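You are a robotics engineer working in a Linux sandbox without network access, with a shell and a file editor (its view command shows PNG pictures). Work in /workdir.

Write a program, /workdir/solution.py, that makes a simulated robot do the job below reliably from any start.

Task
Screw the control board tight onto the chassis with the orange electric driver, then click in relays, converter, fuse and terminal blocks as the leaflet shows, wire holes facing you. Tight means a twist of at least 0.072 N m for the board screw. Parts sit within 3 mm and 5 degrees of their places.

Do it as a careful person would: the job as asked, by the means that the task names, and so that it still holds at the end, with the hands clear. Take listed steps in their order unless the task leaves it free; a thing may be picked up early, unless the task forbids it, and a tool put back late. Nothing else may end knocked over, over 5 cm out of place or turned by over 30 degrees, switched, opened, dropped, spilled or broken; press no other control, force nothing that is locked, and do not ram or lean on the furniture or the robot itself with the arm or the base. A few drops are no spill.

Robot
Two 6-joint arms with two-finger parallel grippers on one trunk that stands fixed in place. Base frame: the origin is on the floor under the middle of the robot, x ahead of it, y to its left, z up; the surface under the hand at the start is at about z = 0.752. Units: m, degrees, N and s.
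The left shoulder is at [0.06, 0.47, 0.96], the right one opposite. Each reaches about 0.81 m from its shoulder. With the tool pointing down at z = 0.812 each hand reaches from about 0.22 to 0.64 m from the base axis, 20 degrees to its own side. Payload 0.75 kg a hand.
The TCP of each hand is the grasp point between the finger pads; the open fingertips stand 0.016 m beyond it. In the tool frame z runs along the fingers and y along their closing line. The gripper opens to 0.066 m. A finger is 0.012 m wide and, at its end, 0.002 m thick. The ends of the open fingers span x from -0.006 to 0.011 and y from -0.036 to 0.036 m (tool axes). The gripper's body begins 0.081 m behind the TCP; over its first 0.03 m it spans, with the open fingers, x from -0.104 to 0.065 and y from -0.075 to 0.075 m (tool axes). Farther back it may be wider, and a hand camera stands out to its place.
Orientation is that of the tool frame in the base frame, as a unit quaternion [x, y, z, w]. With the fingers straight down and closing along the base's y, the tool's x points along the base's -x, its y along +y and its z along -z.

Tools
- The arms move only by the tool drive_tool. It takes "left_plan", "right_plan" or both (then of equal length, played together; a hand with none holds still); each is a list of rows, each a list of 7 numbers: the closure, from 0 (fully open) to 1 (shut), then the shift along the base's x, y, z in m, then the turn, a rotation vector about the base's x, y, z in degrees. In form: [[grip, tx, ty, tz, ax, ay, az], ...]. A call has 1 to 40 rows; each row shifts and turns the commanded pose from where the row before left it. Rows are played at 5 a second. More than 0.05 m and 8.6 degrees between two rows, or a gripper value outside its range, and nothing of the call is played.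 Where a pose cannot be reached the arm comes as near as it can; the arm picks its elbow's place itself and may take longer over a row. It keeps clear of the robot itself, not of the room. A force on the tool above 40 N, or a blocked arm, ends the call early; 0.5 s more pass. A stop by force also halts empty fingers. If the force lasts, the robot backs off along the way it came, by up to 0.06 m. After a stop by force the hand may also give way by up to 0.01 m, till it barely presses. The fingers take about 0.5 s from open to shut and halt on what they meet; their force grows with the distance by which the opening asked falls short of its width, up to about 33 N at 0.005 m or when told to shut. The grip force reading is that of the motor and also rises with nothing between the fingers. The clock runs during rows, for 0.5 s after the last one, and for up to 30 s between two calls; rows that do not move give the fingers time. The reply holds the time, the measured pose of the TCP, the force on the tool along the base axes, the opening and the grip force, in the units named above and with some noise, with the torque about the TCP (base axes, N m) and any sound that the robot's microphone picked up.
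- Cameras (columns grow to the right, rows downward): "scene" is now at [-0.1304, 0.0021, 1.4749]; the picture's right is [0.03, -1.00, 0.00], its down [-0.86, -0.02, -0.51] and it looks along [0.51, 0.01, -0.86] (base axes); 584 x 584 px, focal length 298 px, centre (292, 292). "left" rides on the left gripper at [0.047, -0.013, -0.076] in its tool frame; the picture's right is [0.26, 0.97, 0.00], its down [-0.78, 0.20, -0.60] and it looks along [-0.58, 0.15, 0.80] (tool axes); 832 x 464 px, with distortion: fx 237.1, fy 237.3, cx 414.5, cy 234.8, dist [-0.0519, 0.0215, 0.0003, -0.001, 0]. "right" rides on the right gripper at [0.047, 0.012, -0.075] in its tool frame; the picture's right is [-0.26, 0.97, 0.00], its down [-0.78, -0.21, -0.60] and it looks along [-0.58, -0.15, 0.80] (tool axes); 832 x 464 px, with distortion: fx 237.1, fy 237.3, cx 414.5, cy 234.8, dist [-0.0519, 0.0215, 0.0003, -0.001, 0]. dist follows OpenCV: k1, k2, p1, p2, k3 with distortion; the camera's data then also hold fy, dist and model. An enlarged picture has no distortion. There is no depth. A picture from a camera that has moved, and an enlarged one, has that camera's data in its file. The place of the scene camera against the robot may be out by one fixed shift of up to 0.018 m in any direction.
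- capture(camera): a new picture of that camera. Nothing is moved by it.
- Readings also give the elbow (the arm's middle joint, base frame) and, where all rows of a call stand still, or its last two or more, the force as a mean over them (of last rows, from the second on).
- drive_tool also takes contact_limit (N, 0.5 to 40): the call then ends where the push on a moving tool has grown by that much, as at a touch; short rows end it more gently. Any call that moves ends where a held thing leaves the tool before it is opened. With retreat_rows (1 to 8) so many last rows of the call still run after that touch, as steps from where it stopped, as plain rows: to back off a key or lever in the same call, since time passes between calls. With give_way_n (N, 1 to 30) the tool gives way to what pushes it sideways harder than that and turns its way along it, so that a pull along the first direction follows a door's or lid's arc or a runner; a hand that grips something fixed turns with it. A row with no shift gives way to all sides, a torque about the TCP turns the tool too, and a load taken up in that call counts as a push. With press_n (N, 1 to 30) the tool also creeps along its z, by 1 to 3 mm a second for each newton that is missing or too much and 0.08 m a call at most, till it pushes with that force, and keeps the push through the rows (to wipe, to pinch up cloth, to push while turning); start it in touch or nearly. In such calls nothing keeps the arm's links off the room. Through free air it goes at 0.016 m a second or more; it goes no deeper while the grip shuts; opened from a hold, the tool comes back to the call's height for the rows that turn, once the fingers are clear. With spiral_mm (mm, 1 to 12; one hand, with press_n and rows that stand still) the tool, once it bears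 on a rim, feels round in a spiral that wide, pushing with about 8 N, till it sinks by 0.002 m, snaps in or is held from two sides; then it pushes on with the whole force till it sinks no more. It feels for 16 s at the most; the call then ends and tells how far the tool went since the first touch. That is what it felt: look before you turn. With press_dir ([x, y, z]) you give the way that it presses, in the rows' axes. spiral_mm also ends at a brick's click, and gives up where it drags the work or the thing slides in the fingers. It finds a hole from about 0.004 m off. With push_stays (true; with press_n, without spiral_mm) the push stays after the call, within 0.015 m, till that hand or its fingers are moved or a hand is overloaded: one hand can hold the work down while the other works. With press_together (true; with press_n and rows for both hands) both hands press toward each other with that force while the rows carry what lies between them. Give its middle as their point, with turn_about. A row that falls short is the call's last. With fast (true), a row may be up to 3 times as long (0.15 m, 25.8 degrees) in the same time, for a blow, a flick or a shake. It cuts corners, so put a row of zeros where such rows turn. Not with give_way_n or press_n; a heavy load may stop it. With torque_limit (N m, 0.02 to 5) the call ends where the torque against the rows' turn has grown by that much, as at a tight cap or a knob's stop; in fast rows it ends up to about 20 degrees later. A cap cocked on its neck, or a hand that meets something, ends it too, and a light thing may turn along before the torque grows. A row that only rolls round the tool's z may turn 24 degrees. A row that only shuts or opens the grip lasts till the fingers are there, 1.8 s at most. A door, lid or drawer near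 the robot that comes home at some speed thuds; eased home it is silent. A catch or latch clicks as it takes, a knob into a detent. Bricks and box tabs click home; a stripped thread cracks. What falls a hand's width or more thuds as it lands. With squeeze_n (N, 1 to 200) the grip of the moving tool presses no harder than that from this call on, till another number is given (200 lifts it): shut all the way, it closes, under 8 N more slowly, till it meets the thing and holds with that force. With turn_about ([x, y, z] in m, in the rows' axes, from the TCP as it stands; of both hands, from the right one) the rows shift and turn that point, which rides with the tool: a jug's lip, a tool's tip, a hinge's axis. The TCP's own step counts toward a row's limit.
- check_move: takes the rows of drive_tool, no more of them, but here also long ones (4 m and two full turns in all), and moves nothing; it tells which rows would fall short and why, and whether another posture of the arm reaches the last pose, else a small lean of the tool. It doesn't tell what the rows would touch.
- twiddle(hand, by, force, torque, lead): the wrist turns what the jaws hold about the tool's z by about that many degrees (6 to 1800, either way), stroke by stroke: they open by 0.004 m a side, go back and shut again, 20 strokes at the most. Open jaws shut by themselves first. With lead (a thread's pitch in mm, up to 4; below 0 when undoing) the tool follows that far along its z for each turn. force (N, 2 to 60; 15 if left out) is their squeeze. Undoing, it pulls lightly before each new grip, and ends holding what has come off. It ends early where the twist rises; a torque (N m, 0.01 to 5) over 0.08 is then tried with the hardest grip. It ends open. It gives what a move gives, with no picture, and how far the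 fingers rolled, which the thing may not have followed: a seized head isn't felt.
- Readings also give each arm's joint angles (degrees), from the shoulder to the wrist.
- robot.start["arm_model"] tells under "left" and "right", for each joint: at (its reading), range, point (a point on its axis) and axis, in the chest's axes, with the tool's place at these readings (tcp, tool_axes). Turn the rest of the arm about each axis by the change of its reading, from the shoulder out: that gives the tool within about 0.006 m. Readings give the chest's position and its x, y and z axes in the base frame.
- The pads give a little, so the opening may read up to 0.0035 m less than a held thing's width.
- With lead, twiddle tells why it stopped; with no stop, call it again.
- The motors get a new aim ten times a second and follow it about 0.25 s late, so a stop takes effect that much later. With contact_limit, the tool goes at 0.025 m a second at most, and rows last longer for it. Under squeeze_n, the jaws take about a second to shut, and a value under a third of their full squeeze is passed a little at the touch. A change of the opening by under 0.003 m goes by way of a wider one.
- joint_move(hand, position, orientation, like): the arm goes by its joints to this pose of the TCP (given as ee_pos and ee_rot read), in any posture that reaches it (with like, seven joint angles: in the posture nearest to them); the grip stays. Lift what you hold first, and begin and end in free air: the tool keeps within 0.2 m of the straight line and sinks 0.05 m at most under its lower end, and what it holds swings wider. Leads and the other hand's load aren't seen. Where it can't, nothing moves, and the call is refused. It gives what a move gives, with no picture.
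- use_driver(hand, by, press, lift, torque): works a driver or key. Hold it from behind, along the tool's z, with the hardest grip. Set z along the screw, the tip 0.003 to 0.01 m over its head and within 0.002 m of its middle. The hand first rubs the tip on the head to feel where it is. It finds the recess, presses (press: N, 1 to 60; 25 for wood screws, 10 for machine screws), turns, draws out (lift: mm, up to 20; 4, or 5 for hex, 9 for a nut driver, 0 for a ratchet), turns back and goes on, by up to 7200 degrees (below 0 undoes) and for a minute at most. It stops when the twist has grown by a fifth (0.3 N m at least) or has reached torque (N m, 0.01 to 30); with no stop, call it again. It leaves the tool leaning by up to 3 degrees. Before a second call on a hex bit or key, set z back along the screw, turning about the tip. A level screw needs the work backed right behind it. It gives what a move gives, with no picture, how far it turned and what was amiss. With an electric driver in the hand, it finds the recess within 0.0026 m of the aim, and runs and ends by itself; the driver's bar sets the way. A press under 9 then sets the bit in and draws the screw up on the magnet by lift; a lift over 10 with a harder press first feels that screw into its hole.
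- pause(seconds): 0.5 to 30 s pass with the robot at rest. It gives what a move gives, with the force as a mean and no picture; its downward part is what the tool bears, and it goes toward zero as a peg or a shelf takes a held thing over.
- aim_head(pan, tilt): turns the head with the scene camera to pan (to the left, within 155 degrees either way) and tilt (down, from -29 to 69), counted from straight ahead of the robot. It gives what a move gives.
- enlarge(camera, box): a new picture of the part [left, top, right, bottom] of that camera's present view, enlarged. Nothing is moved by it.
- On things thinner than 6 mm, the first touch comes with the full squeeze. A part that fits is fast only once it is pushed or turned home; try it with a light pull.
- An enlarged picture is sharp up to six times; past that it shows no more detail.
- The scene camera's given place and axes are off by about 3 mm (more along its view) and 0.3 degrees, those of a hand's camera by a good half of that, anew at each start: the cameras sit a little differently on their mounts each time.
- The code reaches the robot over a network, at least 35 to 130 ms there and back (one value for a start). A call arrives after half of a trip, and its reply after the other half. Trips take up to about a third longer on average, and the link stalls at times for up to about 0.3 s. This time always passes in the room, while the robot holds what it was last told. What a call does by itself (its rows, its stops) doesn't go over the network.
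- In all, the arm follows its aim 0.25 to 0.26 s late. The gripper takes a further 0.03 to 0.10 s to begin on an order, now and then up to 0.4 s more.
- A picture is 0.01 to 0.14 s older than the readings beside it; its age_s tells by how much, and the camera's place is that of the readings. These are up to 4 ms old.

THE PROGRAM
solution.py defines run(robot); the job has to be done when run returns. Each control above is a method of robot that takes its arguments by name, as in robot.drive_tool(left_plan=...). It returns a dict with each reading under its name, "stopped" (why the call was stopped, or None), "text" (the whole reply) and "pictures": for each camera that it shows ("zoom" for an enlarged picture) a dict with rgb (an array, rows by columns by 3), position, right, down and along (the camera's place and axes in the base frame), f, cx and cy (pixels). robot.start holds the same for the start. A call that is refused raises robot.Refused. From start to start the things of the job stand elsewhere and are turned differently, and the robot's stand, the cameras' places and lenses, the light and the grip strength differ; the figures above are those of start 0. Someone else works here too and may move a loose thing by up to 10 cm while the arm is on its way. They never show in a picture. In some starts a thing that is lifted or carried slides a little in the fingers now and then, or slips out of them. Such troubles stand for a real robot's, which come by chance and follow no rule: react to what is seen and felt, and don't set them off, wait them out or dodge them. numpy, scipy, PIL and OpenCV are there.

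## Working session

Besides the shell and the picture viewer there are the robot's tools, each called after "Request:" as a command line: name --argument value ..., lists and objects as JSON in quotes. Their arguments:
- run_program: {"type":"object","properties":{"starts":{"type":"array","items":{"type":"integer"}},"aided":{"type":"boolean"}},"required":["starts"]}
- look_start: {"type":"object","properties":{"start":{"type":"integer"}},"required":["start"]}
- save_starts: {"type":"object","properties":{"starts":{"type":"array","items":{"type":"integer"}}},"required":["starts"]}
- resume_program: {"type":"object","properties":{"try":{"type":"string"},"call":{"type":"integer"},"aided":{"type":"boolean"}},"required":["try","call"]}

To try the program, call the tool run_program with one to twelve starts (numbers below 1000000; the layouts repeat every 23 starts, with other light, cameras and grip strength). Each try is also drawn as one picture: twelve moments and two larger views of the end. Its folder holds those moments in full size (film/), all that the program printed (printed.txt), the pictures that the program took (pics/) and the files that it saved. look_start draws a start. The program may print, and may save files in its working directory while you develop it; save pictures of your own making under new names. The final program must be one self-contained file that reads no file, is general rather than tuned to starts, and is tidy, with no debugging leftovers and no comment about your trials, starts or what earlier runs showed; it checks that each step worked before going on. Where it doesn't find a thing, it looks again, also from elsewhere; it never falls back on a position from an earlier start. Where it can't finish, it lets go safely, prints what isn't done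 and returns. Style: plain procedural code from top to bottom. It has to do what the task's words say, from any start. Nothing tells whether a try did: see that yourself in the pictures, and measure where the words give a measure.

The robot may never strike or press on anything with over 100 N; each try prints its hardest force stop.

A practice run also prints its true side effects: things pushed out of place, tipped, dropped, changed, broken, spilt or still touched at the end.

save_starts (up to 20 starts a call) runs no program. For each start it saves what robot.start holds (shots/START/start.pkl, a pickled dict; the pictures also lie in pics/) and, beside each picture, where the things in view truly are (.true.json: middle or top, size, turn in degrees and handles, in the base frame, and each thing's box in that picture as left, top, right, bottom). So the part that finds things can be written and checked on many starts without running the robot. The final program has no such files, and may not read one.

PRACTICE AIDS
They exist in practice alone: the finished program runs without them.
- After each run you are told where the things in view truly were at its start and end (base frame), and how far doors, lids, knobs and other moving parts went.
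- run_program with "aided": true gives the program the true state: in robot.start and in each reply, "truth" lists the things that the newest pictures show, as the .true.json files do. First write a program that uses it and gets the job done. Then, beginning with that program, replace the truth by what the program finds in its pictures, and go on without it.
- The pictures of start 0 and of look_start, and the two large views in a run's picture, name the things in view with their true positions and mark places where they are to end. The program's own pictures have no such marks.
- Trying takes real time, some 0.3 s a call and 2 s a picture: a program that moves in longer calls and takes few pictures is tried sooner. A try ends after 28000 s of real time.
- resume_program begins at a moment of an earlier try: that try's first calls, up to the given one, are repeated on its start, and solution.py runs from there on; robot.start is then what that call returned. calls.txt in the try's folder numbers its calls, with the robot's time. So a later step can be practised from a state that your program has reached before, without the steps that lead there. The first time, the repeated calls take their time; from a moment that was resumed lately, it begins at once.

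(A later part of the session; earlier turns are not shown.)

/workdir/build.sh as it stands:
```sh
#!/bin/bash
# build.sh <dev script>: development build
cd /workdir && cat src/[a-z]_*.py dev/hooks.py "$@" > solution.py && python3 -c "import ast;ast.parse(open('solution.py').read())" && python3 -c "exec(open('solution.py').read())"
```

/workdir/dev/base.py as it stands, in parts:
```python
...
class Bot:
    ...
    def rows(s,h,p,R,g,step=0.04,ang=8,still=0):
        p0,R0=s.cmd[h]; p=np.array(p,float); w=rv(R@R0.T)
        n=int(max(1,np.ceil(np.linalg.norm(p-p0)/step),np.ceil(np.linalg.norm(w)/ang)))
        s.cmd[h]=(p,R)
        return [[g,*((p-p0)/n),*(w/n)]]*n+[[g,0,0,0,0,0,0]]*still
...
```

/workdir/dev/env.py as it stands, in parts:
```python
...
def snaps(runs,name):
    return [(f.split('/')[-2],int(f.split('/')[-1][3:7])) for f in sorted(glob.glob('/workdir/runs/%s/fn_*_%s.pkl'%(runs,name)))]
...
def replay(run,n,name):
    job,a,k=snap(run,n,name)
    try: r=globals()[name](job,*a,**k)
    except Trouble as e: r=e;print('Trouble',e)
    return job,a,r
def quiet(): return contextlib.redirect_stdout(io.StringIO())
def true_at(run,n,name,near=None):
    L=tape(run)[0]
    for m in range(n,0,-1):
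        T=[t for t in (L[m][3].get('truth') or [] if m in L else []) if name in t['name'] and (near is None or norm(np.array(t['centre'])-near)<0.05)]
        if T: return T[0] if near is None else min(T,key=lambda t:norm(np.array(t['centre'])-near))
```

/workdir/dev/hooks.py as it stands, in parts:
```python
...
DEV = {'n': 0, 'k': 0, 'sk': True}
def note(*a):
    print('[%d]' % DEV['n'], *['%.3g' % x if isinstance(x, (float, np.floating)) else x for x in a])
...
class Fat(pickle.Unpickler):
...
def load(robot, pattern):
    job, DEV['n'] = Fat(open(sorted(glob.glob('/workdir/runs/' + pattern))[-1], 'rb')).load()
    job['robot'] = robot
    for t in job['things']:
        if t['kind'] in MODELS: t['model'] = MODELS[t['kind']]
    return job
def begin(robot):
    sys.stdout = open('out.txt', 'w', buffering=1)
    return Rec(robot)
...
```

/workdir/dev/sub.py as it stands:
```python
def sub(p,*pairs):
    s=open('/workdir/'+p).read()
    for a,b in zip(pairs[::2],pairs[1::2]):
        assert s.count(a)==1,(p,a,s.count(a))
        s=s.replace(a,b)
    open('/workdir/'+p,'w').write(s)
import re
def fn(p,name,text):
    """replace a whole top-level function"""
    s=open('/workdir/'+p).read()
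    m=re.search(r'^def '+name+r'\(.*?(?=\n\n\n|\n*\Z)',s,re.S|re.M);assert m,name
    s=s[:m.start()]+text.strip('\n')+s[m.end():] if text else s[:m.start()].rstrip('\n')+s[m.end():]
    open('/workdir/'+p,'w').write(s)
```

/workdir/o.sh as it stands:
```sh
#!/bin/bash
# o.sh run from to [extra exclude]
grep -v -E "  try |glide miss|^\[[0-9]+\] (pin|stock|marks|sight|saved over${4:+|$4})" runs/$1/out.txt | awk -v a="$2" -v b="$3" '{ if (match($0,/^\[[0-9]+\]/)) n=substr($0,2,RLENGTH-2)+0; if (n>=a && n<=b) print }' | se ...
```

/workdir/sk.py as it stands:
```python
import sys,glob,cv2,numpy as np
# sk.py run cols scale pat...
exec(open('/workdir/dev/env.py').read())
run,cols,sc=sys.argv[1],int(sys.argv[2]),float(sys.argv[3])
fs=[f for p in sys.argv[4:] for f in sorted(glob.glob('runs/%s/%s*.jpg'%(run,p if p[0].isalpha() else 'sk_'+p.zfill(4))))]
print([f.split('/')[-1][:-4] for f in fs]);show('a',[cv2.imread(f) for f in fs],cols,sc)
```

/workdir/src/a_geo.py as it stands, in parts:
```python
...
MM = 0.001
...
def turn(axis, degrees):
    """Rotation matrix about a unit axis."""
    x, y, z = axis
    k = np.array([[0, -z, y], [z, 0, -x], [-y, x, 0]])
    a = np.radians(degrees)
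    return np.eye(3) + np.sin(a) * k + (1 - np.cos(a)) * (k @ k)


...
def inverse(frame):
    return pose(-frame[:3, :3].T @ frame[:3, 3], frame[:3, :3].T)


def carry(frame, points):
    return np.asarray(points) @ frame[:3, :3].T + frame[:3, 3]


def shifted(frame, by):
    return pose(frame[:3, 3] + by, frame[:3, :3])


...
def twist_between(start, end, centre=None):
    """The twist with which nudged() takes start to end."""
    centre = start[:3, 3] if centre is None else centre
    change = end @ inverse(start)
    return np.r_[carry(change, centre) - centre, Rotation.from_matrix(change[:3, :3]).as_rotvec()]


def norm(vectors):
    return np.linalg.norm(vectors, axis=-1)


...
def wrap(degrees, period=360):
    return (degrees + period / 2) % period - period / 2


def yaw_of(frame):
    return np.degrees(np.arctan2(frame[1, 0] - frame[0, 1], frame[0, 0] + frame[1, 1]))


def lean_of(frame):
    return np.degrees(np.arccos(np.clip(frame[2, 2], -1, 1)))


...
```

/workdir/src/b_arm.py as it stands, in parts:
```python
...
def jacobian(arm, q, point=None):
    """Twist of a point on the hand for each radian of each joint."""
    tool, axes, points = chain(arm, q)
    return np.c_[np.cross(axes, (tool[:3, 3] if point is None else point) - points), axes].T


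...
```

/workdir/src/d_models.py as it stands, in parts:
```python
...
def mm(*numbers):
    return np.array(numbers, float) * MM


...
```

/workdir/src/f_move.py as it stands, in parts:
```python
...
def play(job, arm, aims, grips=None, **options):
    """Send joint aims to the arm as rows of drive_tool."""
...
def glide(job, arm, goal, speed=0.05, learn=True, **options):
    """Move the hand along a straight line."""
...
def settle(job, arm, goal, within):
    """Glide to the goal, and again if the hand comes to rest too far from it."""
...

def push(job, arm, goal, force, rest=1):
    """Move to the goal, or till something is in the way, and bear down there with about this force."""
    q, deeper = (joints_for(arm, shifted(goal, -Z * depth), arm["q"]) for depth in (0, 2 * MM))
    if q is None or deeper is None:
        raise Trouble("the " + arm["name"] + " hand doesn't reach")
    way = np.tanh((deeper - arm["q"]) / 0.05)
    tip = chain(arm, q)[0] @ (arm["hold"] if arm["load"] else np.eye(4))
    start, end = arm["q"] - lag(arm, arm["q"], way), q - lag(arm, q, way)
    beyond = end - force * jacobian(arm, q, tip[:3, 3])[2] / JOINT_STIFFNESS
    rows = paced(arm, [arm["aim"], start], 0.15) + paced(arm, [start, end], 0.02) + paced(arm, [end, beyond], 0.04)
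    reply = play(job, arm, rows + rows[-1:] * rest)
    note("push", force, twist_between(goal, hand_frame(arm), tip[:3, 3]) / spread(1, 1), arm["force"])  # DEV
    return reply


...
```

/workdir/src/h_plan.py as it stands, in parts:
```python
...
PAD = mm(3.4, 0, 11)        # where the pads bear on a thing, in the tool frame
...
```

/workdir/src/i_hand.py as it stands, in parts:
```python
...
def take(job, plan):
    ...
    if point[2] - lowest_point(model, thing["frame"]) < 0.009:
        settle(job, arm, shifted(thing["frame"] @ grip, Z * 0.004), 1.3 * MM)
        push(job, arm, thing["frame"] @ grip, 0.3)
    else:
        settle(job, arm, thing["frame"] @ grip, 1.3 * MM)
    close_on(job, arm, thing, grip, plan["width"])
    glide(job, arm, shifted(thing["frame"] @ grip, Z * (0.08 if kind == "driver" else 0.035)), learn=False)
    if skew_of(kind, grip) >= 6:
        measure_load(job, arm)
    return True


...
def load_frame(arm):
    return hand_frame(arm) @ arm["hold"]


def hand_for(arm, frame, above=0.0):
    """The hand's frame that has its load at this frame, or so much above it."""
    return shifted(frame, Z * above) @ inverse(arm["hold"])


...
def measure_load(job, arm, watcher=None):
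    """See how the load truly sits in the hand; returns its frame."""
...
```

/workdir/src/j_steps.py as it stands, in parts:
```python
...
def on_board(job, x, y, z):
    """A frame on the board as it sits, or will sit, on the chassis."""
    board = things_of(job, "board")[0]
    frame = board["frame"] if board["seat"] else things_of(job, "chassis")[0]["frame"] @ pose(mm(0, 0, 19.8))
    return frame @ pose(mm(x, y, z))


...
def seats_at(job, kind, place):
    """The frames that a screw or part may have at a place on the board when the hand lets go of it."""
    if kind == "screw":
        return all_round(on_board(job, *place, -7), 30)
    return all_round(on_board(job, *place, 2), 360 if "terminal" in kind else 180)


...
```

Request:
resume_program --try "019_start0" --call 197 --aided true

```text
start 0: the program ran to its end; ended at 1163 s after 766 calls; force stops 0; side effects: none; picture: runs/022_start0/film.png
truly, at the start (base frame, m): control board middle [0.374, 0.239, 0.775], turned -86.0 degrees; board screw middle [0.487, -0.31, 0.75], turned 18.0 degrees; board screw middle [0.313, -0.168, 0.75], turned 0.0 degrees; board screw middle [0.329, -0.235, 0.75], turned 98.0 degrees; board screw middle [0.499, -0.431, 0.75], turned 150.0 degrees; blue relay middle [0.425, 0.432, 0.757], turned 49.0 degrees; yellow relay middle [0.588, 0.327, 0.761], turned -63.0 degrees; yellow relay middle [0.499, 0.501, 0.757], turned -95.0 degrees; blue relay middle [0.273, -0.005, 0.757], turned 63.0 degrees; white converter middle [0.594, 0.108, 0.749], turned 131.0 degrees; red fuse carrier middle [0.702, 0.248, 0.753], turned -32.0 degrees; grey terminal block middle [0.561, -0.081, 0.751], turned -171.0 degrees; green terminal block middle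 [0.376, -0.221, 0.751], turned 4.0 degrees; orange terminal block middle [0.589, -0.192, 0.751], turned -65.0 degrees; control chassis middle [0.43, -0.05, 0.765], turned -90.0 degrees; electric cross screwdriver middle [0.574, -0.338, 0.899], turned -90.0 degrees
truly, at the end (base frame, m): control board middle [0.429, -0.05, 0.785], turned -90.0 degrees; board screw middle [0.367, 0.05, 0.766], turned -45.0 degrees; board screw middle [0.367, -0.15, 0.766], turned -33.0 degrees; board screw middle [0.493, 0.05, 0.766], turned 7.0 degrees; blue relay middle [0.477, -0.106, 0.792], turned 90.0 degrees; yellow relay middle [0.477, -0.069, 0.792], turned 89.0 degrees; yellow relay middle [0.478, -0.031, 0.792], turned 90.0 degrees; blue relay middle [0.478, 0.006, 0.792], turned 89.0 degrees; white converter middle [0.428, 0.008, 0.784], turned 90.0 degrees; red fuse carrier middle [0.3, 0.162, 0.746], turned -130.0 degrees; grey terminal block middle [0.561, -0.081, 0.751], turned -171.0 degrees; green terminal block middle [0.376, -0.221, 0.751], turned 4.0 degrees; orange terminal block middle [0.589, -0.192, 0.751], turned -65.0 degrees; cross screwdriver middle [0.575, -0.424, 0.841], turned -90.0 degrees
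truly, parts that move: way bar (green end pushed in: it drives in; red: o slides from -5 (shut) to 5 (open) mm: 5 at the start, 5 to 5 on the way, 5 at the end; electric cross screwdriver shaft turns from 0 (shut) to 360 (open) degrees: -0 at the start, -10346.2 to -0 on the way, -10346.2 at the end
done 19 of 23
While trying to click in the yellow relay at (48.3, 19): the yellow relay doesn't go in
While trying to click in the yellow relay at (48.3, -19): the yellow relay doesn't go in
While trying to click in the yellow relay at (48.3, -19): the yellow relay isn't where it was seen
While trying to click in the fuse at (-1.8, -55.3): the fuse doesn't go in
While trying to click in the fuse at (-1.8, -55.3): no hand can bring it to its place
While trying to click in the fuse at (-1.8, -55.3): no hand can bring it to its place
While trying to click in the fuse at (-1.8, -55.3): no hand can bring it to its place
While trying to click in the fuse at (-1.8, -55.3): no hand can bring it to its place
```

```bash
cd /workdir; ./o.sh 022_start0 197 420 "push|near|close" | awk '/drive [0-9-]/{printf "%s(%s ", $3, $6; next} {print}' | cut -c1-260 | head -120
```

```text
[197] STEP 9 tighten the screw at (-63, -100)
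[197] driver plan right 2.77 [0. 0. 0.2] 45 [np.float64(0.4), np.float64(0.3), np.float64(0.3), np.float64(0.3)]
[205] opening 41.6 42 [-0.16 -0.2 -0.44 0.06 0.07 -0.04]
[211] load 315 0.778 [1.43 -0.01 -0.72 -0.46 0.98 -0.19] tip [3.77 0.62 -3.12]
[216] load 339 0.792 [-0.02 0.06 0.16 0.13 0.18 -0.08] tip [0.39 -0.45 -0.27]
[219] tip 192 0.725 [0.58 -0.32 0.49]
5.29(0.03] 4.68(-0.05] 4.32(0.05] 3.83(-0.05] 3.42(0.08] 3.13(-0.05] 2.7(0.08] 2.48(0.0] 1.71(0.03] 1.41(0.04] 0.871(0.01] -0.324(0.01] -0.421(0.06] -0.372(0.16] The screw at (-63, -100) is tight: it twists back with 0.14 N m.
[238] saved step10 t=312 cpu=5
[238] STEP 10 tighten the screw at (63, -100)
[245] load 332 0.832 [-0.82 -0.41 0.03 0.73 0.66 0.44] tip [0.72 -1.02 -1.63]
[250] load 335 0.815 [-0.08 0.12 -0.41 0.35 0.01 0.05] tip [-0.06 -0.57 -0.43]
[253] tip 215 0.765 [0.34 -0.12 0.5 ]
5.49(-0.03] 4.24(-0.02] 3.08(-0.05] 2.59(-0.08] 1.63(0.02] 1.38(-0.07] 0.705(0.03] 0.483(0.03] 0.0333(0.0] -0.116(0.33] The screw at (63, -100) is tight: it twists back with 0.33 N m.
[268] saved step11 t=343 cpu=7
[268] STEP 11 tighten the screw at (-63, 100)
[276] load 313 0.773 [0.54 0.31 0.78 -0.68 0.53 0.03] tip [1.75 1.93 -0.53]
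[281] load 313 0.763 [-0.77 0.04 -0.79 -0.01 -0.03 -0.06] tip [-0.85 -0.1 -0.71]
[284] tip 216 0.769 [0.32 -0.34 -0.21]
5.52(0.07] 4.94(0.05] 4.49(0.04] 3.86(0.07] 3.34(-0.01] 3.19(0.02] 2.43(0.01] 1.98(0.02] 1.32(0.03] 0.193(0.15] -0.0468(0.38] The screw at (-63, 100) is tight: it twists back with 0.35 N m.
[299] saved step12 t=383 cpu=9
[299] STEP 12 tighten the screw at (63, 100)
[306] load 330 0.864 [-0.41 -0.15 -0.3 -0.57 0.93 -0.29] tip [1.7 0.4 -2.66]
[311] load 328 0.83 [-0.05 0.02 -0.04 -0.3 -0.01 -0.15] tip [-0.08 0.31 -0.01]
[314] tip 228 0.838 [0.16 -0.55 0.48]
5.75(-0.04] 5.52(0.0] 5.22(0.02] 4.83(0.03] 4.22(0.04] 3.74(-0.02] 3.53(0.02] 2.64(0.0] 1.98(0.01] 1.44(-0.01] 0.918(0.02] -0.199(0.28] -0.34(0.0] The screw at (63, 100) is tight: it twists back with 0.27 N m.
[332] saved step13 t=420 cpu=10
[332] STEP 13 put the driver back
[336] load 203 0.819 [0.1 0.04 -1.75 0.08 0.97 0.27] tip [2.27 0.55 -4.26]
[340] load 192 0.765 [-0.18 -0.08 0.27 -0.17 -0.04 0.07] tip [-0.28 0.48 0.38]
[343] dab 0 [0. 0.] [0.34 0.52 -0.49]
[345] dab 1 [-0.2 -0.2] [0.96 -2.28 -4.88]
[346] deeper [0.43 -2.61 -5.94]
[352] seated driver 260 0.959 [-0.22 -2.6 -0.49 -0.24 -0.11 0.18]
[352] saved step14 t=442 cpu=11
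[352] STEP 14 click in the blue relay at (48.3, 56.3)
[352] plan blue relay [0.27 -0.01 0.76] left cost 0.408 pitch 22.5 width 0.028 skew 0 stop None
[360] opening 26.9 28 [-0.85 0.3 0.51 0.02 -0.02 -0.25]
[369] load 95 0.714 [0.65 0.06 0.98 -0.99 1.37 -0.23] tip [1.17 0.4 0.78]
[372] dab 0 [0. 0.] [1.5 0. -0.27]
[375] dab 1 [-0.2 0. ] [1.18 0.5 -0.83]
[379] load 92 0.702 [-0.09 0.09 0.18 -0.36 0.08 -0.21] tip [-0.06 0.2 0.16]
[381] dab 2 [-0.2 0. ] [-1.38 0.11 -0.23]
[384] dab 3 [-0.2 -0.2] [-0.12 0.63 -1.06]
[385] deeper [1.19 0.28 -1.22]
[387] dab 4 [0. -0.6] [-0.29 -2.4 0.24]
[391] load 83 0.629 [-0.08 0.18 0.35 0.39 -0.37 0.2 ] tip [-0.23 0.06 0.41]
[393] dab 5 [0. -0.4] [1.37 0.03 -1.43]
[394] deeper [1.5 -0.04 -2.4 ]
 # 396 drive_tool {'heard': 'snap'}
[403] seated blue relay 155 0.934 [0.09 0.29 0.68 -0.49 -0.16 -0.3 ]
[403] saved step15 t=505 cpu=15
[403] STEP 15 click in the yellow relay at (48.3, 19)
[403] plan yellow relay [0.5 0.5 0.76] left cost 0.725 pitch 37.5 width 0.028 skew 0 stop None
[411] opening 26.9 28 [-0.47 0.18 1.4 -0.12 -0.04 0. ]
[418] load 93 0.756 [1.23 -0.05 -0.23 0.16 0.42 -0.03] tip [1.38 -0.09 -0.12]
```

```bash
cd /workdir; grep -E "^\[(3[6-9][0-9])\] (glide|push|dab)" runs/022_start0/out.txt | sed -E 's/\[ +/[/g; s/ +/ /g' | head -36; ./o.sh 022_start0 403 999 "push|near|close|other|load|opening" | awk '/ dab /{sub(/.*\] \[/,"["); printf "%s ", $0; next} /deeper/{sub(/.*deeper /,"D"); printf "%s ", $0; next} {print}' | cut -c1-620
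```

```text
[361] glide miss [-0.37 1.03 -1.92 0.18 0.13 -0.24] [-0.5 -0.3 -1.7]
[365] glide miss [1.26 -0.99 -0.84 0. 0.12 0.01] [0.7 -1.9 0.6]
[370] glide miss [1.28 0.65 -2. -0.21 -0.08 0.27] [6.2 -5.7 -1.5]
[371] glide miss [-0.42 0.47 -1.33 0.22 -0.07 -0.13] [0.9 -0.4 -2.1]
[372] push 1.2 [1.51 0.02 1.19 -0.25 -0.17 -0.14] [2.5 -3.1 2.8]
[372] dab 0 [0. 0.] [1.5 0. -0.27]
[373] glide miss [1.18 0.9 -2.25 -0.11 0.05 -0.03] [4.3 -3.4 -2.9]
[374] glide miss [-0.87 0.19 -1.85 0.06 0.34 0.01] [2.5 -1.8 -2.7]
[375] push 1.2 [1.37 0.52 0.62 -0.31 -0.17 -0.01] [-0.6 -0.1 3.4]
[375] dab 1 [-0.2 0. ] [1.18 0.5 -0.83]
[376] glide miss [0.49 -0.24 0.72 -0.35 -0.36 0.06] [2.1 -2.3 -1.9]
[380] glide miss [-0.28 0.16 2.22 0. 0.03 -0.16] [-3.9 3.6 0.1]
[381] push 1.2 [-1.15 0.12 1.27 -0.09 0.28 -0.12] [-1.3 3.1 4.1]
[381] dab 2 [-0.2 0. ] [-1.38 0.11 -0.23]
[382] glide miss [0.6 -0.77 2.08 -0.1 0.13 0.02] [-1.1 0.2 -2.1]
[383] glide miss [-0.13 0.91 -1.46 0.24 0.15 0.09] [5.8 -5. -1.3]
[384] push 1.2 [0.06 0.83 0.42 -0.15 0.26 0.23] [-3.5 3.1 2.4]
[384] dab 3 [-0.2 -0.2] [-0.12 0.63 -1.06]
[385] push 1.5 [1.26 -0.02 2.75 -0.13 -0.28 -0.17] [2.3 -1.5 4.3]
[386] glide miss [1.06 0.58 -0.93 -0.11 -0.33 0.09] [3.2 -2.5 -2.4]
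[387] push 1.2 [-0.28 -1.78 1.71 -0.22 -0.22 -0.16] [-3.6 3. 0.4]
[387] dab 4 [0. -0.6] [-0.29 -2.4 0.24]
[388] glide miss [1.55 -0.58 4.02 -0.5 -0.42 0.07] [3.2 -3.3 -0.4]
[392] glide miss [-0.22 0.64 -0.05 0.11 0.18 -0.22] [1.3 -0.2 0.6]
[393] push 1.2 [1.36 0.43 0.06 -0.12 -0.05 0.09] [2.9 -2.4 4.8]
[393] dab 5 [0. -0.4] [1.37 0.03 -1.43]
[394] push 1.5 [0.8 -0.04 1.58 -0.13 -0.03 0.1 ] [-0.1 0.1 7.6]
[395] push 7 [1.35 -0. 2.23 -0.39 -0.05 0.17] [1.1 -0.4 9.1]
[396] push 12 [1.42 0.22 0.43 0.1 -0.39 0.24] [-2.6 2.7 12.9]
[397] push 18 [1.31 0.35 0.33 -0.19 -0.04 -0.13] [5.3 -5.4 17.1]
[398] push 2 [1.43 0.19 0.4 -0.12 -0.18 -0.07] [1.5 -0.6 8.4]
[403] seated blue relay 155 0.934 [0.09 0.29 0.68 -0.49 -0.16 -0.3 ]
[403] saved step15 t=505 cpu=15
[403] STEP 15 click in the yellow relay at (48.3, 19)
[403] plan yellow relay [0.5 0.5 0.76] left cost 0.725 pitch 37.5 width 0.028 skew 0 stop None
[-0.32 -1.01 0.21] [-0.32 -0.98 -0.14] [-0.18 -1.24 0.49] [-0.3 -0.92 0.17] [-0.23 -0.95 -0.4 ] [-0.45 -1.48 0.01] [0.74 0.42 0.32] [2.01 0.04 0.87] [-0.58 -1.28 0.08] [-0.5 -0.69 0.78] [-0.73 -0.71 0.48] [0.57 -1.68 -0.14] [0.23 -1.05 0.14] [0.61 -0.89 0.79] [-0.14 -1.08 -0.56] [-0.67 -1.59 -0.29] [-0.56 -1.19 -0.48] [-0.13 -0.44 -1.82] D[0.04 -0.63 -1.86] While trying to click in the yellow relay at (48.3, 19): the yellow relay doesn't go in
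[485] saved trouble t=599 cpu=17
[507] plan yellow relay [0.27 0.12 0.76] right cost 0.566 pitch 29.7 width 0.028 skew 0 stop None
[511] other 1.29 [-0.81 0.59 -0.71 0.15 0.28 -0.33]
[511] other 1.29 [-0.81 0.59 -0.71 0.19 0.28 -0.32]
[-0.08 -0.6 -1.08] D[0.06 -0.37 -1.61] [-0.01 -0.44 -1.08] D[0.02 -0.28 -1.4 ] [-0.1 -0.31 -1.15] D[-0.02 -0.38 -3.37]  # 540 drive_tool {'heard': 'snap'}
[547] seated yellow relay 153 0.944 [0.1 0.01 0.45 0.67 0.1 0.24]
[547] saved step16 t=680 cpu=22
[547] STEP 16 click in the yellow relay at (48.3, -19)
[547] plan yellow relay [0.59 0.32 0.76] left cost 1.22 pitch 45 width 0.028 skew 0 stop None
[-0.19 -1.19 0.07] [-0.29 -0.57 -0.43] [-0.12 -0.73 0.17] [-0.03 0.02 -0.35] [0.28 -0.67 0.63] [-0.05 -0.68 -0.32] [-0.3 -0.42 -0.82] [-0.18 -0.3 -0.71] [-0.3 -0.93 0.22] [0.22 -1.11 -0.87] [-0.37 -0.22 0.15] [2.92 0.59 0.6 ] [-0.32 -0.88 -1.35] D[0.27 -1.38 -1.27] [0.29 -1.2 0.08] [-0.36 1.47 0.81] [3.44 0.28 0.58] [-0.73 -1.27 -0.04] [0.6 -1.09 -0.37] While trying to click in the yellow relay at (48.3, -19): the yellow relay doesn't go in
[637] saved trouble t=790 cpu=25
[659] plan yellow relay [0.27 0.18 0.76] left cost 1.38 pitch 37.1 width 0.028 skew 0 stop None
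[663] other 0 0
While trying to click in the yellow relay at (48.3, -19): the yellow relay isn't where it was seen
[663] saved trouble t=821 cpu=28
[673] found yellow relay [282.51 116.42 757.5 ] 35.4 0.113 69 1 1.07
[673] plan yellow relay [0.28 0.12 0.76] right cost 0.588 pitch 30 width 0.021 skew 0 stop None
[0.14 -0.92 -1.39] D[0.25 -0.71 -2.35]  # 692 drive_tool {'heard': 'snap'}
[698] seated yellow relay 35 0.761 [-0.04 -0.27 0.6 -0.6 -1.07 -0.21]
[698] saved step17 t=862 cpu=30
[698] STEP 17 click in the blue relay at (48.3, -56.3)
[698] plan blue relay [0.43 0.43 0.76] left cost 0.0346 pitch 0.0914 width 0.021 skew 0 stop (array([0.27, 0. , 0.74]), np.float64(0.0))
[716] plan blue relay [0.27 0. 0.76] right cost 0.03 pitch 7.56 width 0.028 skew 0 stop None
[721] plan blue relay [0.27 0. 0.76] right cost 0.0301 pitch 7.6 width 0.028 skew 0 stop None
[1.28 0.72 0.07] [1.17 1.23 -0.06] [-1.63 0.43 -1.17] D[-1.59 0.41 -3.45]  # 753 drive_tool {'heard': 'snap'}
[760] seated blue relay 126 0.824 [0.01 0.66 0.76 -2.2 0.22 0.23]
[760] saved step18 t=948 cpu=35
[760] STEP 18 click in the converter at (-1.8, 58.1)
[760] plan converter [0.6 0.1 0.75] left cost 1.23 pitch 22.5 width 0.025 skew 0 stop None
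[0.53 1.08 -2.66] D[1.38 0.35 -3.33]  # 784 drive_tool {'heard': 'snap'}
[791] seated converter 148 0.897 [0.26 -0.03 0.41 -0.58 -0.47 0.28]
[791] saved step19 t=993 cpu=37
[791] STEP 19 click in the fuse at (-1.8, -55.3)
[791] plan fuse [0.71 0.24 0.75] left cost 2.21 pitch 37.5 width 0.012 skew 0 stop None
[-0.13 -1.04 1.09] [1.25 -0.64 1.41] [0.36 -1.03 0.58] [0.83 -2.02 0.86] [0.53 -1.65 0.15] [0.67 -1.26 0.09] [0.79 -1.23 0.39] [-0.54 -0.58 0.95] [0.71 -0.39 -0.64] [0.67 -0.49 -0.55] [0.73 -0.3 -0.25] [-0.61 -1.29 0.64] [-0.51 -1.54 0.25] [-0.5 -1.58 0.27] [0.69 -0.4 -0.69] [0.65 -0.44 -1.19] D[0.76 -0.53 -1.44] [0.61 -0.04 -0.49] [0.36 0.1 1.41] While trying to click in the fuse at (-1.8, -55.3): the fuse doesn't go in
[901] saved trouble t=1133 cpu=47
 # 905 drive_tool {'oor': ["left hand out of reach, approached as far as the arm can: row 12 (row 12: the arm would meet the robot's body; short by 0.021 m and 3.0 degrees)"]}
[905] out of step left [-65.86 12.01 144.94 -49.51 -24.51 14.2 ] [-66.38 19.51 145.18 -49.49 -30.02 13.45]
 # 906 drive_tool {'oor': ["left hand out of reach, approached as far as the arm can: row 1 (row 1: the arm would meet the robot's body; short by 0.003 m and 0.0 degrees)"]}
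[906] out of step left [-66.03 12.15 144.96 -50.02 -24.85 14.49] [-66.45 23.04 144.06 -45.98 -31.97 8.69]
 # 910 drive_tool {'oor': ["left hand out of reach, approached as far as the arm can: row 1 (row 1: the arm would meet the robot's body; short by 0.003 m and 1.0 degrees)"]}
[910] out of step left [-66.03 12.18 144.96 -50.01 -24.86 14.48] [-68.18 28.14 145.81 -40.57 -42.43 -1.74]
 # 913 drive_tool {'oor': ["left hand out of reach, approached as far as the arm can: row 1 (row 1: the arm would meet the robot's body; short by 0.007 m and 1.0 degrees)"]}
[913] out of step left [-66.01 12.16 144.98 -50.01 -24.8 14.48] [-68.48 30.79 146.51 -37.3 -45.22 -3.55]
[927] found fuse [300.19 155.35 746. ] -40.5 90 65 0.956 1.59
While trying to click in the fuse at (-1.8, -55.3): no hand can bring it to its place
[927] saved trouble t=1156 cpu=51
While trying to click in the fuse at (-1.8, -55.3): no hand can bring it to its place
[936] saved trouble t=1156 cpu=52
While trying to click in the fuse at (-1.8, -55.3): no hand can bring it to its place
[945] saved trouble t=1156 cpu=53
While trying to click in the fuse at (-1.8, -55.3): no hand can bring it to its place
[954] saved trouble t=1156 cpu=53
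While trying to click in the fuse at (-1.8, -55.3): no hand can bring it to its place
[963] saved trouble t=1156 cpu=54
[963] saved end t=1156 cpu=54
```

```bash
cd /workdir; cat > /tmp/a.py <<'E'
exec(open('/workdir/dev/env.py').read())
run='022_start0'
for _,n in snaps(run,'measure_load'):
    if n<360: continue
    with quiet(): job,a,F=replay(run,n,'measure_load')
    arm=a[0];th=arm['load'];m=carry(F,th['model']['middle']);t=true_at(run,DEV['n'],th['kind'].split()[-1] if 'term' not in th['kind'] else th['kind'],m)
    B=on_board(job,0,0,0);loc=inverse(B)@F
    if t: print(n,th['kind'],arm['name'][0],len(a)>1 and a[1] is not None,(carry(inverse(B),m)-(np.array(t['centre'])-[0.4295,-0.05,0.7718]))*1000,'yaw %.1f'%wrap(yaw_of(loc),180),wrap(t['yaw']+90,180),'lean %.1f'%lean_of(loc),t['tilt'])
E
python3 /tmp/a.py | head -48; python3 sk.py 022_start0 3 0.8 418 $(ls runs/022_start0/sk_08[01]* | tail -1 | sed 's/.*sk_0//; s/_.*//')
```

```text
366 blue relay l True [-0.07  0.3   0.09] yaw 0.6 0.0 lean 1.4 1
376 blue relay l True [-0.11 -0.41  0.22] yaw 0.3 -1.0 lean 0.5 1
388 blue relay l True [ 0.46 -0.07 -0.03] yaw -0.3 -1.0 lean 0.8 1
415 yellow relay l True [ 0.51 -0.68  1.03] yaw 0.1 0.0 lean 0.5 1
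425 yellow relay l True [-0.06 -0.81  0.33] yaw 0.4 0.0 lean 0.5 0
435 yellow relay l True [ 0.62 -0.34  0.57] yaw 0.1 0.0 lean 1.2 1
446 yellow relay l True [ 0.02 -0.83  1.03] yaw -0.0 0.0 lean 0.6 1
457 yellow relay l True [ 1.09 -0.26  0.55] yaw -0.1 0.0 lean 1.2 1
469 yellow relay l True [ 0.14 -0.47  0.33] yaw 0.5 0.0 lean 2.2 1
479 yellow relay l True [0.5  0.4  0.69] yaw 0.2 0.0 lean 1.0 2
486 yellow relay l False [ 0.14  0.26 -0.38] yaw -0.7 -1.0 lean 0.7 3
491 yellow relay l False [-1.31  0.75  0.76] yaw 30.5 30.0 lean 1.8 2
521 yellow relay r True [-0.07  0.48  0.84] yaw 0.1 0.0 lean 0.4 0
533 yellow relay r True [ 0.28 -0.28  0.84] yaw -0.3 0.0 lean 0.6 0
562 yellow relay l True [ 0.62 -0.39  0.05] yaw -0.4 0.0 lean 0.8 1
570 yellow relay l True [ 0.4  -0.38  0.55] yaw 0.3 0.0 lean 1.2 1
583 yellow relay l True [0.54 0.13 0.57] yaw -0.2 0.0 lean 2.2 2
596 yellow relay l True [ 0.21 -0.62  0.62] yaw -0.2 0.0 lean 1.8 2
608 yellow relay l True [ 0.58 -0.63  0.4 ] yaw 0.1 0.0 lean 2.6 3
620 yellow relay l True [0.25 0.05 0.81] yaw -0.0 0.0 lean 1.1 1
631 yellow relay l True [ 0.33 -0.73  0.25] yaw -0.3 0.0 lean 0.7 1
638 yellow relay l False [-0.14 -0.23 -0.14] yaw -0.4 0.0 lean 1.4 1
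643 yellow relay l False [-1.96  0.29  0.82] yaw 30.2 30.0 lean 1.8 1
685 yellow relay r False [ 0.63 -0.1   0.08] yaw 1.2 0.0 lean 1.6 1
711 blue relay l False [-0.84 -0.14 -0.15] yaw -29.8 -30.0 lean 0.4 1
735 blue relay r True [-2.91 -0.27  0.85] yaw -0.0 0.0 lean 2.9 0
746 blue relay r True [-2.24 -1.    1.28] yaw 0.1 0.0 lean 3.2 1
775 converter l True [-1.16 -0.04  1.42] yaw -0.2 0.0 lean 2.6 1
806 fuse l True [-0.16 -0.19 -2.  ] yaw 0.5 0.0 lean 2.2 2
810 fuse l True [ 0.21 -4.65  1.3 ] yaw -1.9 -2.0 lean 5.3 3
821 fuse l True [-0.18 -3.7   2.21] yaw -1.7 -2.0 lean 3.5 1
837 fuse l True [-0.42 -2.59  2.67] yaw -1.8 -2.0 lean 3.2 3
851 fuse l True [-0.59 -1.62  2.59] yaw -2.1 -2.0 lean 3.5 3
864 fuse l True [-0.37 -3.78  2.25] yaw -2.2 -2.0 lean 3.1 4
880 fuse l True [-0.61 -2.45  2.61] yaw -0.9 -2.0 lean 5.3 2
894 fuse l True [ 0.08 -2.45  2.72] yaw -2.1 -3.0 lean 3.1 5
902 fuse l False [-0.19 -2.23  2.97] yaw -2.2 -3.0 lean 3.0 4
907 fuse l False [ 4.23 -1.38 10.17] yaw 60.0 60.0 lean 8.7 9
910 fuse l False [ 4.26 -1.13  9.87] yaw 60.4 60.0 lean 8.5 9
['sk_0418_083', 'sk_0418_084', 'sk_0418_085', 'sk_0813_214', 'sk_0813_215', 'sk_0813_216']
```

View /workdir/view/a.jpg

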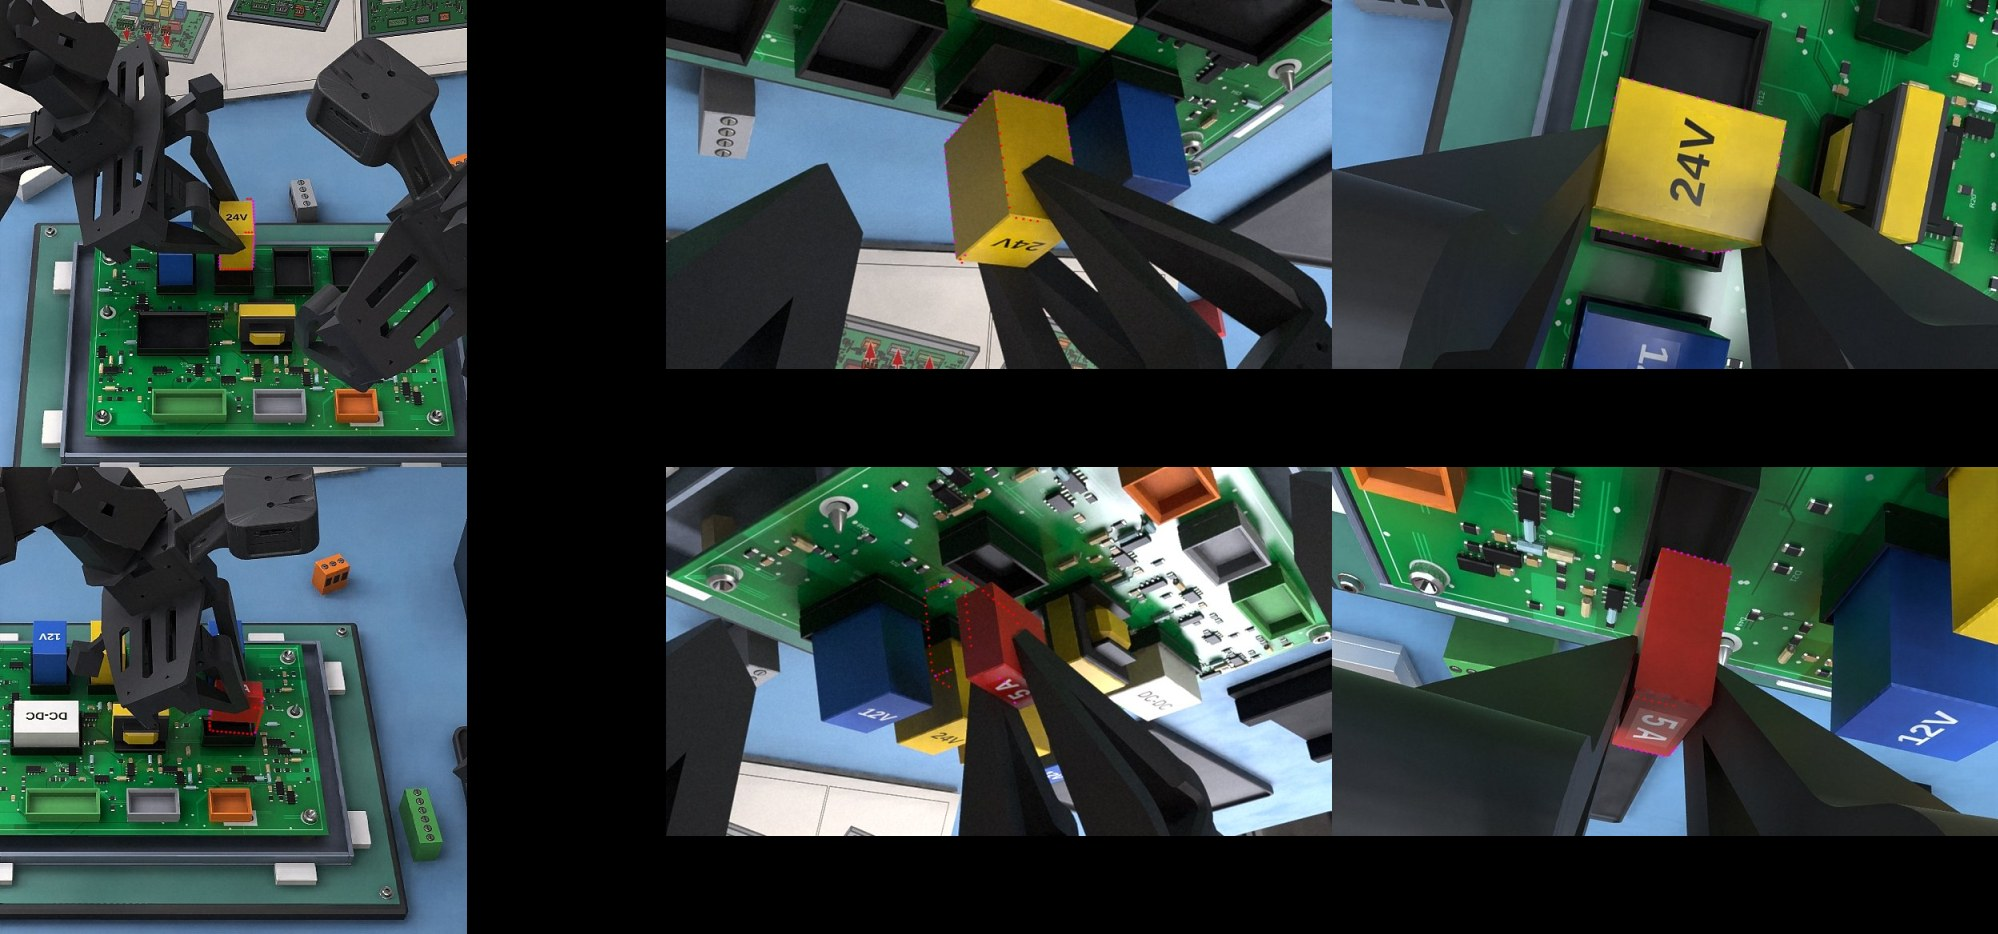

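```bash
cd /workdir; grep -E "sight" runs/022_start0/out.txt | awk '{ if ($5<0.7 || $6!="True") print }' | sed -E 's/\[ +/[/g; s/ +/ /g' | head -30; grep -E "^\[(80[0-9]|81[0-3])\] (pin|sight)" runs/022_start0/out.txt | sed -E 's/\[ +/[/g; s/ +/ /g'; cat > /tmp/e.py <<'E'
exec(open('/workdir/dev/sub.py').read())
sub('src/f_move.py','''def push(job, arm, goal, force, rest=1):
    """Move to the goal, or till something is in the way, and bear down there with about this force."""''','''def push(job, arm, goal, force, rest=1, stir=0.0):
    """Move to the goal, or till something is in the way, and bear down there with about this force; with stir, the
    aim then goes twice round a circle of that radius."""''','''    reply = play(job, arm, rows + rows[-1:] * rest)
''','''    sideways = np.degrees(np.linalg.pinv(jacobian(arm, q), 0.02)[:, :3])
    rows += [beyond + sideways @ turn(Z, angle)[:, 0] * stir for angle in range(0, 720, 60) if stir]
    reply = play(job, arm, rows + [beyond] * rest)
''')
E
python3 /tmp/e.py; cat > dev/e15.py <<'E'

def run(robot):
    robot = begin(robot); DEV['sk'] = False
    job, (arm, watcher), _ = Fat(open('/workdir/runs/022_start0/fn_0415_measure_load.pkl', 'rb')).load(); job['robot'] = robot; DEV['n'] = 415
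    measure_load(job, arm, watcher)
    seat = min(seats_at(job, 'yellow relay', (48.3, 19)), key=lambda s: norm(twist_between(s, load_frame(arm))[3:]))
    mouth = shifted(seat, Z * 0.008)
    for off in [(0, 0), (1.2, 0), (-1.2, 0), (0, 1.2), (0, -1.2), (1.7, 1.7), (-1.7, 1.7), (0, -2.4)]:
        for force, stir in ((8, 0), (4, 2.5), (7, 2.5), (4, 4.5)):
            target = shifted(mouth, mm(*off, 0)); before = arm['hold']
            settle(job, arm, hand_for(arm, target, 0.004), 1.5 * MM)
            push(job, arm, hand_for(arm, target, -2.5 * MM), force, 2, stir * MM)
            tip = (load_frame(arm) - mouth)[:3, 3] * 1000; f = arm['force']
            glide(job, arm, hand_for(arm, mouth, 0.009), learn=False)
            measure_load(job, arm, watcher)
            note('RES', off, force, stir, tip, f, twist_between(before, arm['hold'], PAD)[4] * 57.3)
E
./build.sh dev/e15.py
```

```text
[208] sight right 133 0.613 True [0.13 -0.04 0.01 -0.04 -0.05 -0.04]
[213] sight right 106 0.667 True [-0.01 -0.06 0.02 0.01 0.02 0.05]
[242] sight right 0 0 False [0. 0. 0. -0. 0. -0.]
[247] sight right 0 0 False [-0. -0. 0. 0. 0. -0.]
[273] sight right 10 1 False [-0. -0. -0. 0. -0. 0.]
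[278] sight right 19 0.95 False [0. -0. 0. -0. -0. 0.]
[303] sight right 0 0 False [0. -0. -0. -0. 0. 0.]
[308] sight right 0 0 False [-0. -0. 0. -0. 0. 0.]
[334] sight right 221 0.621 True [0.2 -0.16 -0.35 0.08 0.02 -0.04]
[338] sight right 223 0.65 True [0.2 -0.24 -0.33 0.04 0.05 -0.02]
[405] sight left 0 0 False [0. 0. 0. 0. 0. -0.]
[509] sight right 13 0.929 False [0. 0. 0. -0. -0. 0.]
[521] sight right 132 0.603 True [0.08 -0.31 -0.08 -0.01 0.04 -0.08]
[643] sight left 36 0.923 False [-0. 0. 0. 0. 0. 0.]
[685] sight right 125 0.698 True [0.3 -0.57 0.28 0.04 -0.06 -0.04]
[700] sight left 8 0.211 False [0. 0. 0. 0. 0. -0.]
[723] sight right 192 0.678 True [0.23 -0.04 -0.18 0.03 0.01 -0.04]
[735] sight right 111 0.437 False [0. -0. 0. 0. -0. 0.]
[762] sight left 110 0.636 True [-0.01 0.05 -0.03 -0.01 0.03 -0.01]
[773] sight right 381 0.68 True [-0.33 -0.82 -0.41 0.03 -0.06 -0.01]
[793] sight left 0 0 False [0. 0. 0. -0. 0. 0.]
[804] sight right 86 0.694 True [0.3 0.59 0.68 -0.04 -0.03 -0. ]
[907] sight left 87 0.669 True [-1.07 0.79 -1.05 0.03 0.13 -0.04]
[804] sight right 86 0.694 True [0.3 0.59 0.68 -0.04 -0.03 -0. ]
[806] sight left 223 0.759 True [-0.18 0.05 0. 0.11 -0.11 -0.02]
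[808] pin 482 0.784 [-0.24 0.54 0.15 -0.12 -0.12 0.01]
[808] pin 38 0.186 [-0.39 -0.56 -0.16 -0.01 -0.02 0.04]
[812] pin 520 0.823 [-0.22 0.55 0.15 -0.12 -0.12 0.01]
[812] pin 40 0.276 [-0.53 -0.08 -0.71 -0.08 -0.03 0.06]
```

Request:
resume_program --try "022_start0" --call 415 --aided true

```text
start 0: the program ran to its end; ended at 811 s after 231 calls; force stops 0; side effects: mount relay is still touched; picture: runs/023_start0/film.png
truly, at the start (base frame, m): control board middle [0.374, 0.239, 0.775], turned -86.0 degrees; board screw middle [0.487, -0.31, 0.75], turned 18.0 degrees; board screw middle [0.313, -0.168, 0.75], turned 0.0 degrees; board screw middle [0.329, -0.235, 0.75], turned 98.0 degrees; board screw middle [0.499, -0.431, 0.75], turned 150.0 degrees; blue relay middle [0.425, 0.432, 0.757], turned 49.0 degrees; yellow relay middle [0.588, 0.327, 0.761], turned -63.0 degrees; yellow relay middle [0.499, 0.501, 0.757], turned -95.0 degrees; blue relay middle [0.273, -0.005, 0.757], turned 63.0 degrees; white converter middle [0.594, 0.108, 0.749], turned 131.0 degrees; red fuse carrier middle [0.702, 0.248, 0.753], turned -32.0 degrees; grey terminal block middle [0.561, -0.081, 0.751], turned -171.0 degrees; green terminal block middle [0.376, -0.221, 0.751], turned 4.0 degrees; orange terminal block middle [0.589, -0.192, 0.751], turned -65.0 degrees; control chassis middle [0.43, -0.05, 0.765], turned -90.0 degrees; electric cross screwdriver middle [0.574, -0.338, 0.899], turned -90.0 degrees
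truly, at the end (base frame, m): control board middle [0.429, -0.05, 0.785], turned -90.0 degrees; board screw middle [0.366, 0.051, 0.766], turned -45.0 degrees; board screw middle [0.366, -0.149, 0.766], turned -33.0 degrees; board screw middle [0.492, 0.051, 0.766], turned 7.0 degrees; board screw middle [0.492, -0.149, 0.766], turned -56.0 degrees; blue relay middle [0.425, 0.432, 0.757], turned 49.0 degrees; yellow relay middle [0.588, 0.327, 0.761], turned -63.0 degrees; yellow relay middle [0.477, -0.03, 0.793], turned -90.0 degrees; blue relay middle [0.477, 0.006, 0.793], turned 90.0 degrees; white converter middle [0.594, 0.108, 0.749], turned 131.0 degrees; red fuse carrier middle [0.702, 0.248, 0.753], turned -32.0 degrees; grey terminal block middle [0.561, -0.081, 0.751], turned -171.0 degrees; green terminal block middle [0.376, -0.221, 0.751], turned 4.0 degrees; orange terminal block middle [0.589, -0.192, 0.751], turned -65.0 degrees; control chassis middle [0.429, -0.049, 0.766], turned -90.0 degrees; leaflet middle [0.768, -0.014, 0.873], turned -80.0 degrees
truly, parts that move: way bar (green end pushed in: it drives in; red: o slides from -5 (shut) to 5 (open) mm: 5 at the start, 5 to 5 on the way, 5 at the end; electric cross screwdriver shaft turns from 0 (shut) to 360 (open) degrees: -0 at the start, -10346.2 to -0 on the way, -10346.2 at the end
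```

```bash
cd /workdir; grep -E "RES|#" runs/023_start0/out.txt | sed -E 's/\[ +/[/g; s/ +/ /g' | cut -c1-130; grep -E "glide" runs/023_start0/out.txt | head -8 | sed -E 's/\[ +/[/g; s/ +/ /g'
```

```text
[425] RES (0, 0) 8 0 [0.32 -1.05 -2.14] [-3.8 4. 9.7] 0.523
[433] RES (0, 0) 4 2.5 [-0.15 -0.89 -2.46] [0.4 -0.2 7.2] 1.53
 # 435 drive_tool {'heard': 'snap'}
[439] RES (0, 0) 7 2.5 [-0.43 -0.92 -5.96] [3.3 -4. 9.8] 1.53
 # 440 drive_tool {'heard': 'pop'}
[447] RES (0, 0) 4 4.5 [0.04 -1.29 -3.68] [1.3 -0.6 10.9] 1.1
[454] RES (1.2, 0) 8 0 [3.21 -0.42 0.36] [-1.3 2.3 11.3] 0.115
[461] RES (1.2, 0) 4 2.5 [4.8 -3.45 1.06] [1.5 -0.2 6.8] -0.123
 # 464 drive_tool {'heard': 'snap'}
[468] RES (1.2, 0) 7 2.5 [-0.49 -0.98 -6.3 ] [2.7 -2.1 8.7] 2.58
 # 469 drive_tool {'heard': 'pop'}
 # 472 drive_tool {'heard': 'snap'}
[476] RES (1.2, 0) 4 4.5 [0.2 -1.28 -5.41] [3.9 -1.8 8. ] 4.51
 # 477 drive_tool {'heard': 'pop'}
[484] RES (-1.2, 0) 8 0 [-0.6 -1.45 -3.31] [3. -2.1 9.8] -0.559
[491] RES (-1.2, 0) 4 2.5 [-0.44 -1.13 -2.91] [0.8 -0.9 6.4] 0.778
[499] RES (-1.2, 0) 7 2.5 [-0.44 -1.4 -3. ] [5.1 -4. 10.8] -0.109
[505] RES (-1.2, 0) 4 4.5 [-0.57 -0.86 -2.75] [5.5 -4.8 7.7] 0.281
[513] RES (0, 1.2) 8 0 [-0.58 -1.15 -2.12] [3.1 -3.9 8.4] 0.555
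[521] RES (0, 1.2) 4 2.5 [0.65 -1.88 -2.37] [0.6 -1.3 8.9] 0.339
[529] RES (0, 1.2) 7 2.5 [0.24 -0.91 -3.56] [1.8 -0.7 8.9] 0.115
[537] RES (0, 1.2) 4 4.5 [0.53 -1.71 -4.12] [3.5 -3.2 7.1] 1.92
[543] RES (0, -1.2) 8 0 [-0.16 -2.36 -4.25] [0.8 -0.9 9.1] -0.946
[549] RES (0, -1.2) 4 2.5 [0.74 -2.39 3.3 ] [4. -2.6 -0.7] -1.4
 # 552 drive_tool {'heard': 'snap'}
[556] RES (0, -1.2) 7 2.5 [0.25 -1.61 -6.29] [1.4 -0.6 11. ] 2.69
 # 557 drive_tool {'heard': 'pop'}
 # 559 drive_tool {'heard': 'snap'}
[563] RES (0, -1.2) 4 4.5 [0.57 -2.8 -5.72] [3.1 -2.9 7.4] 0.542
 # 564 drive_tool {'heard': 'pop'}
[570] RES (1.7, 1.7) 8 0 [2.6 0.83 0.2 ] [1.2 0.5 14.2] -1.16
[576] RES (1.7, 1.7) 4 2.5 [-0.37 -1.04 -3.4 ] [3.8 -4.2 10.6] 0.138
 # 579 drive_tool {'heard': 'snap'}
 # 580 drive_tool {'heard': 'pop'}
[583] RES (1.7, 1.7) 7 2.5 [-0.33 -0.6 -6.43] [5.3 -5.8 9.4] 0.724
[589] RES (1.7, 1.7) 4 4.5 [0.22 -1.02 -3.18] [5.5 -4.1 7.8] -0.0115
[595] RES (-1.7, 1.7) 8 0 [-0.62 -0.03 -2.77] [3.8 -4.4 8.4] 1.65
[601] RES (-1.7, 1.7) 4 2.5 [0.27 -0.83 -3.03] [2.2 -1.3 10.2] -0.948
 # 605 drive_tool {'heard': 'snap'}
[609] RES (-1.7, 1.7) 7 2.5 [-0.66 -0.26 -6.08] [6. -5.8 10.6] -0.625
[615] RES (-1.7, 1.7) 4 4.5 [-0.21 0.07 -2.08] [6. -4.4 10.7] -0.533
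 # 620 drive_tool {'heard': 'pop'}
[623] RES (0, -2.4) 8 0 [0.43 -0.71 -0.98] [4.5 -2.2 3.5] -0.695
[631] RES (0, -2.4) 4 2.5 [1.39 -4.48 -0.54] [3.2 -3.7 10.4] 0.201
[638] RES (0, -2.4) 7 2.5 [0.44 -3.91 -0.65] [2.8 -1.8 11.9] -0.126
 # 642 drive_tool {'heard': 'snap'}
[646] RES (0, -2.4) 4 4.5 [0.65 -1.08 -6.12] [3.9 -1.8 7.7] 2.75
[419] glide miss [-2.88 -0.75 0.01 -0.14 0.69 0.06] [-0.5 1.1 0.5]
[420] glide miss [-0.02 0.92 -0.35 0.02 -0.07 -0.19] [-3.3 3.1 0.8]
[422] glide miss [0.33 -0.12 -1.04 0.24 0. 0.05] [2.8 -2.2 -3.2]
[426] glide miss [-1.03 -0.91 -1.92 0.12 -0.3 -0.3 ] [0.7 -1.1 0.9]
[427] glide miss [-1.08 -1.04 0.57 0.07 0.4 -0.01] [1.2 -0.4 -1. ]
[428] glide miss [-0.35 -0.68 0.78 -0.12 0.24 -0.05] [4. -3.8 -2. ]
[430] glide miss [-0.58 1.97 -3.19 0.66 0.48 0.08] [2.9 -2. -2.6]
[434] glide miss [0.44 1.27 0.42 0.26 0.11 -0.06] [-4. 4.2 0.4]
```

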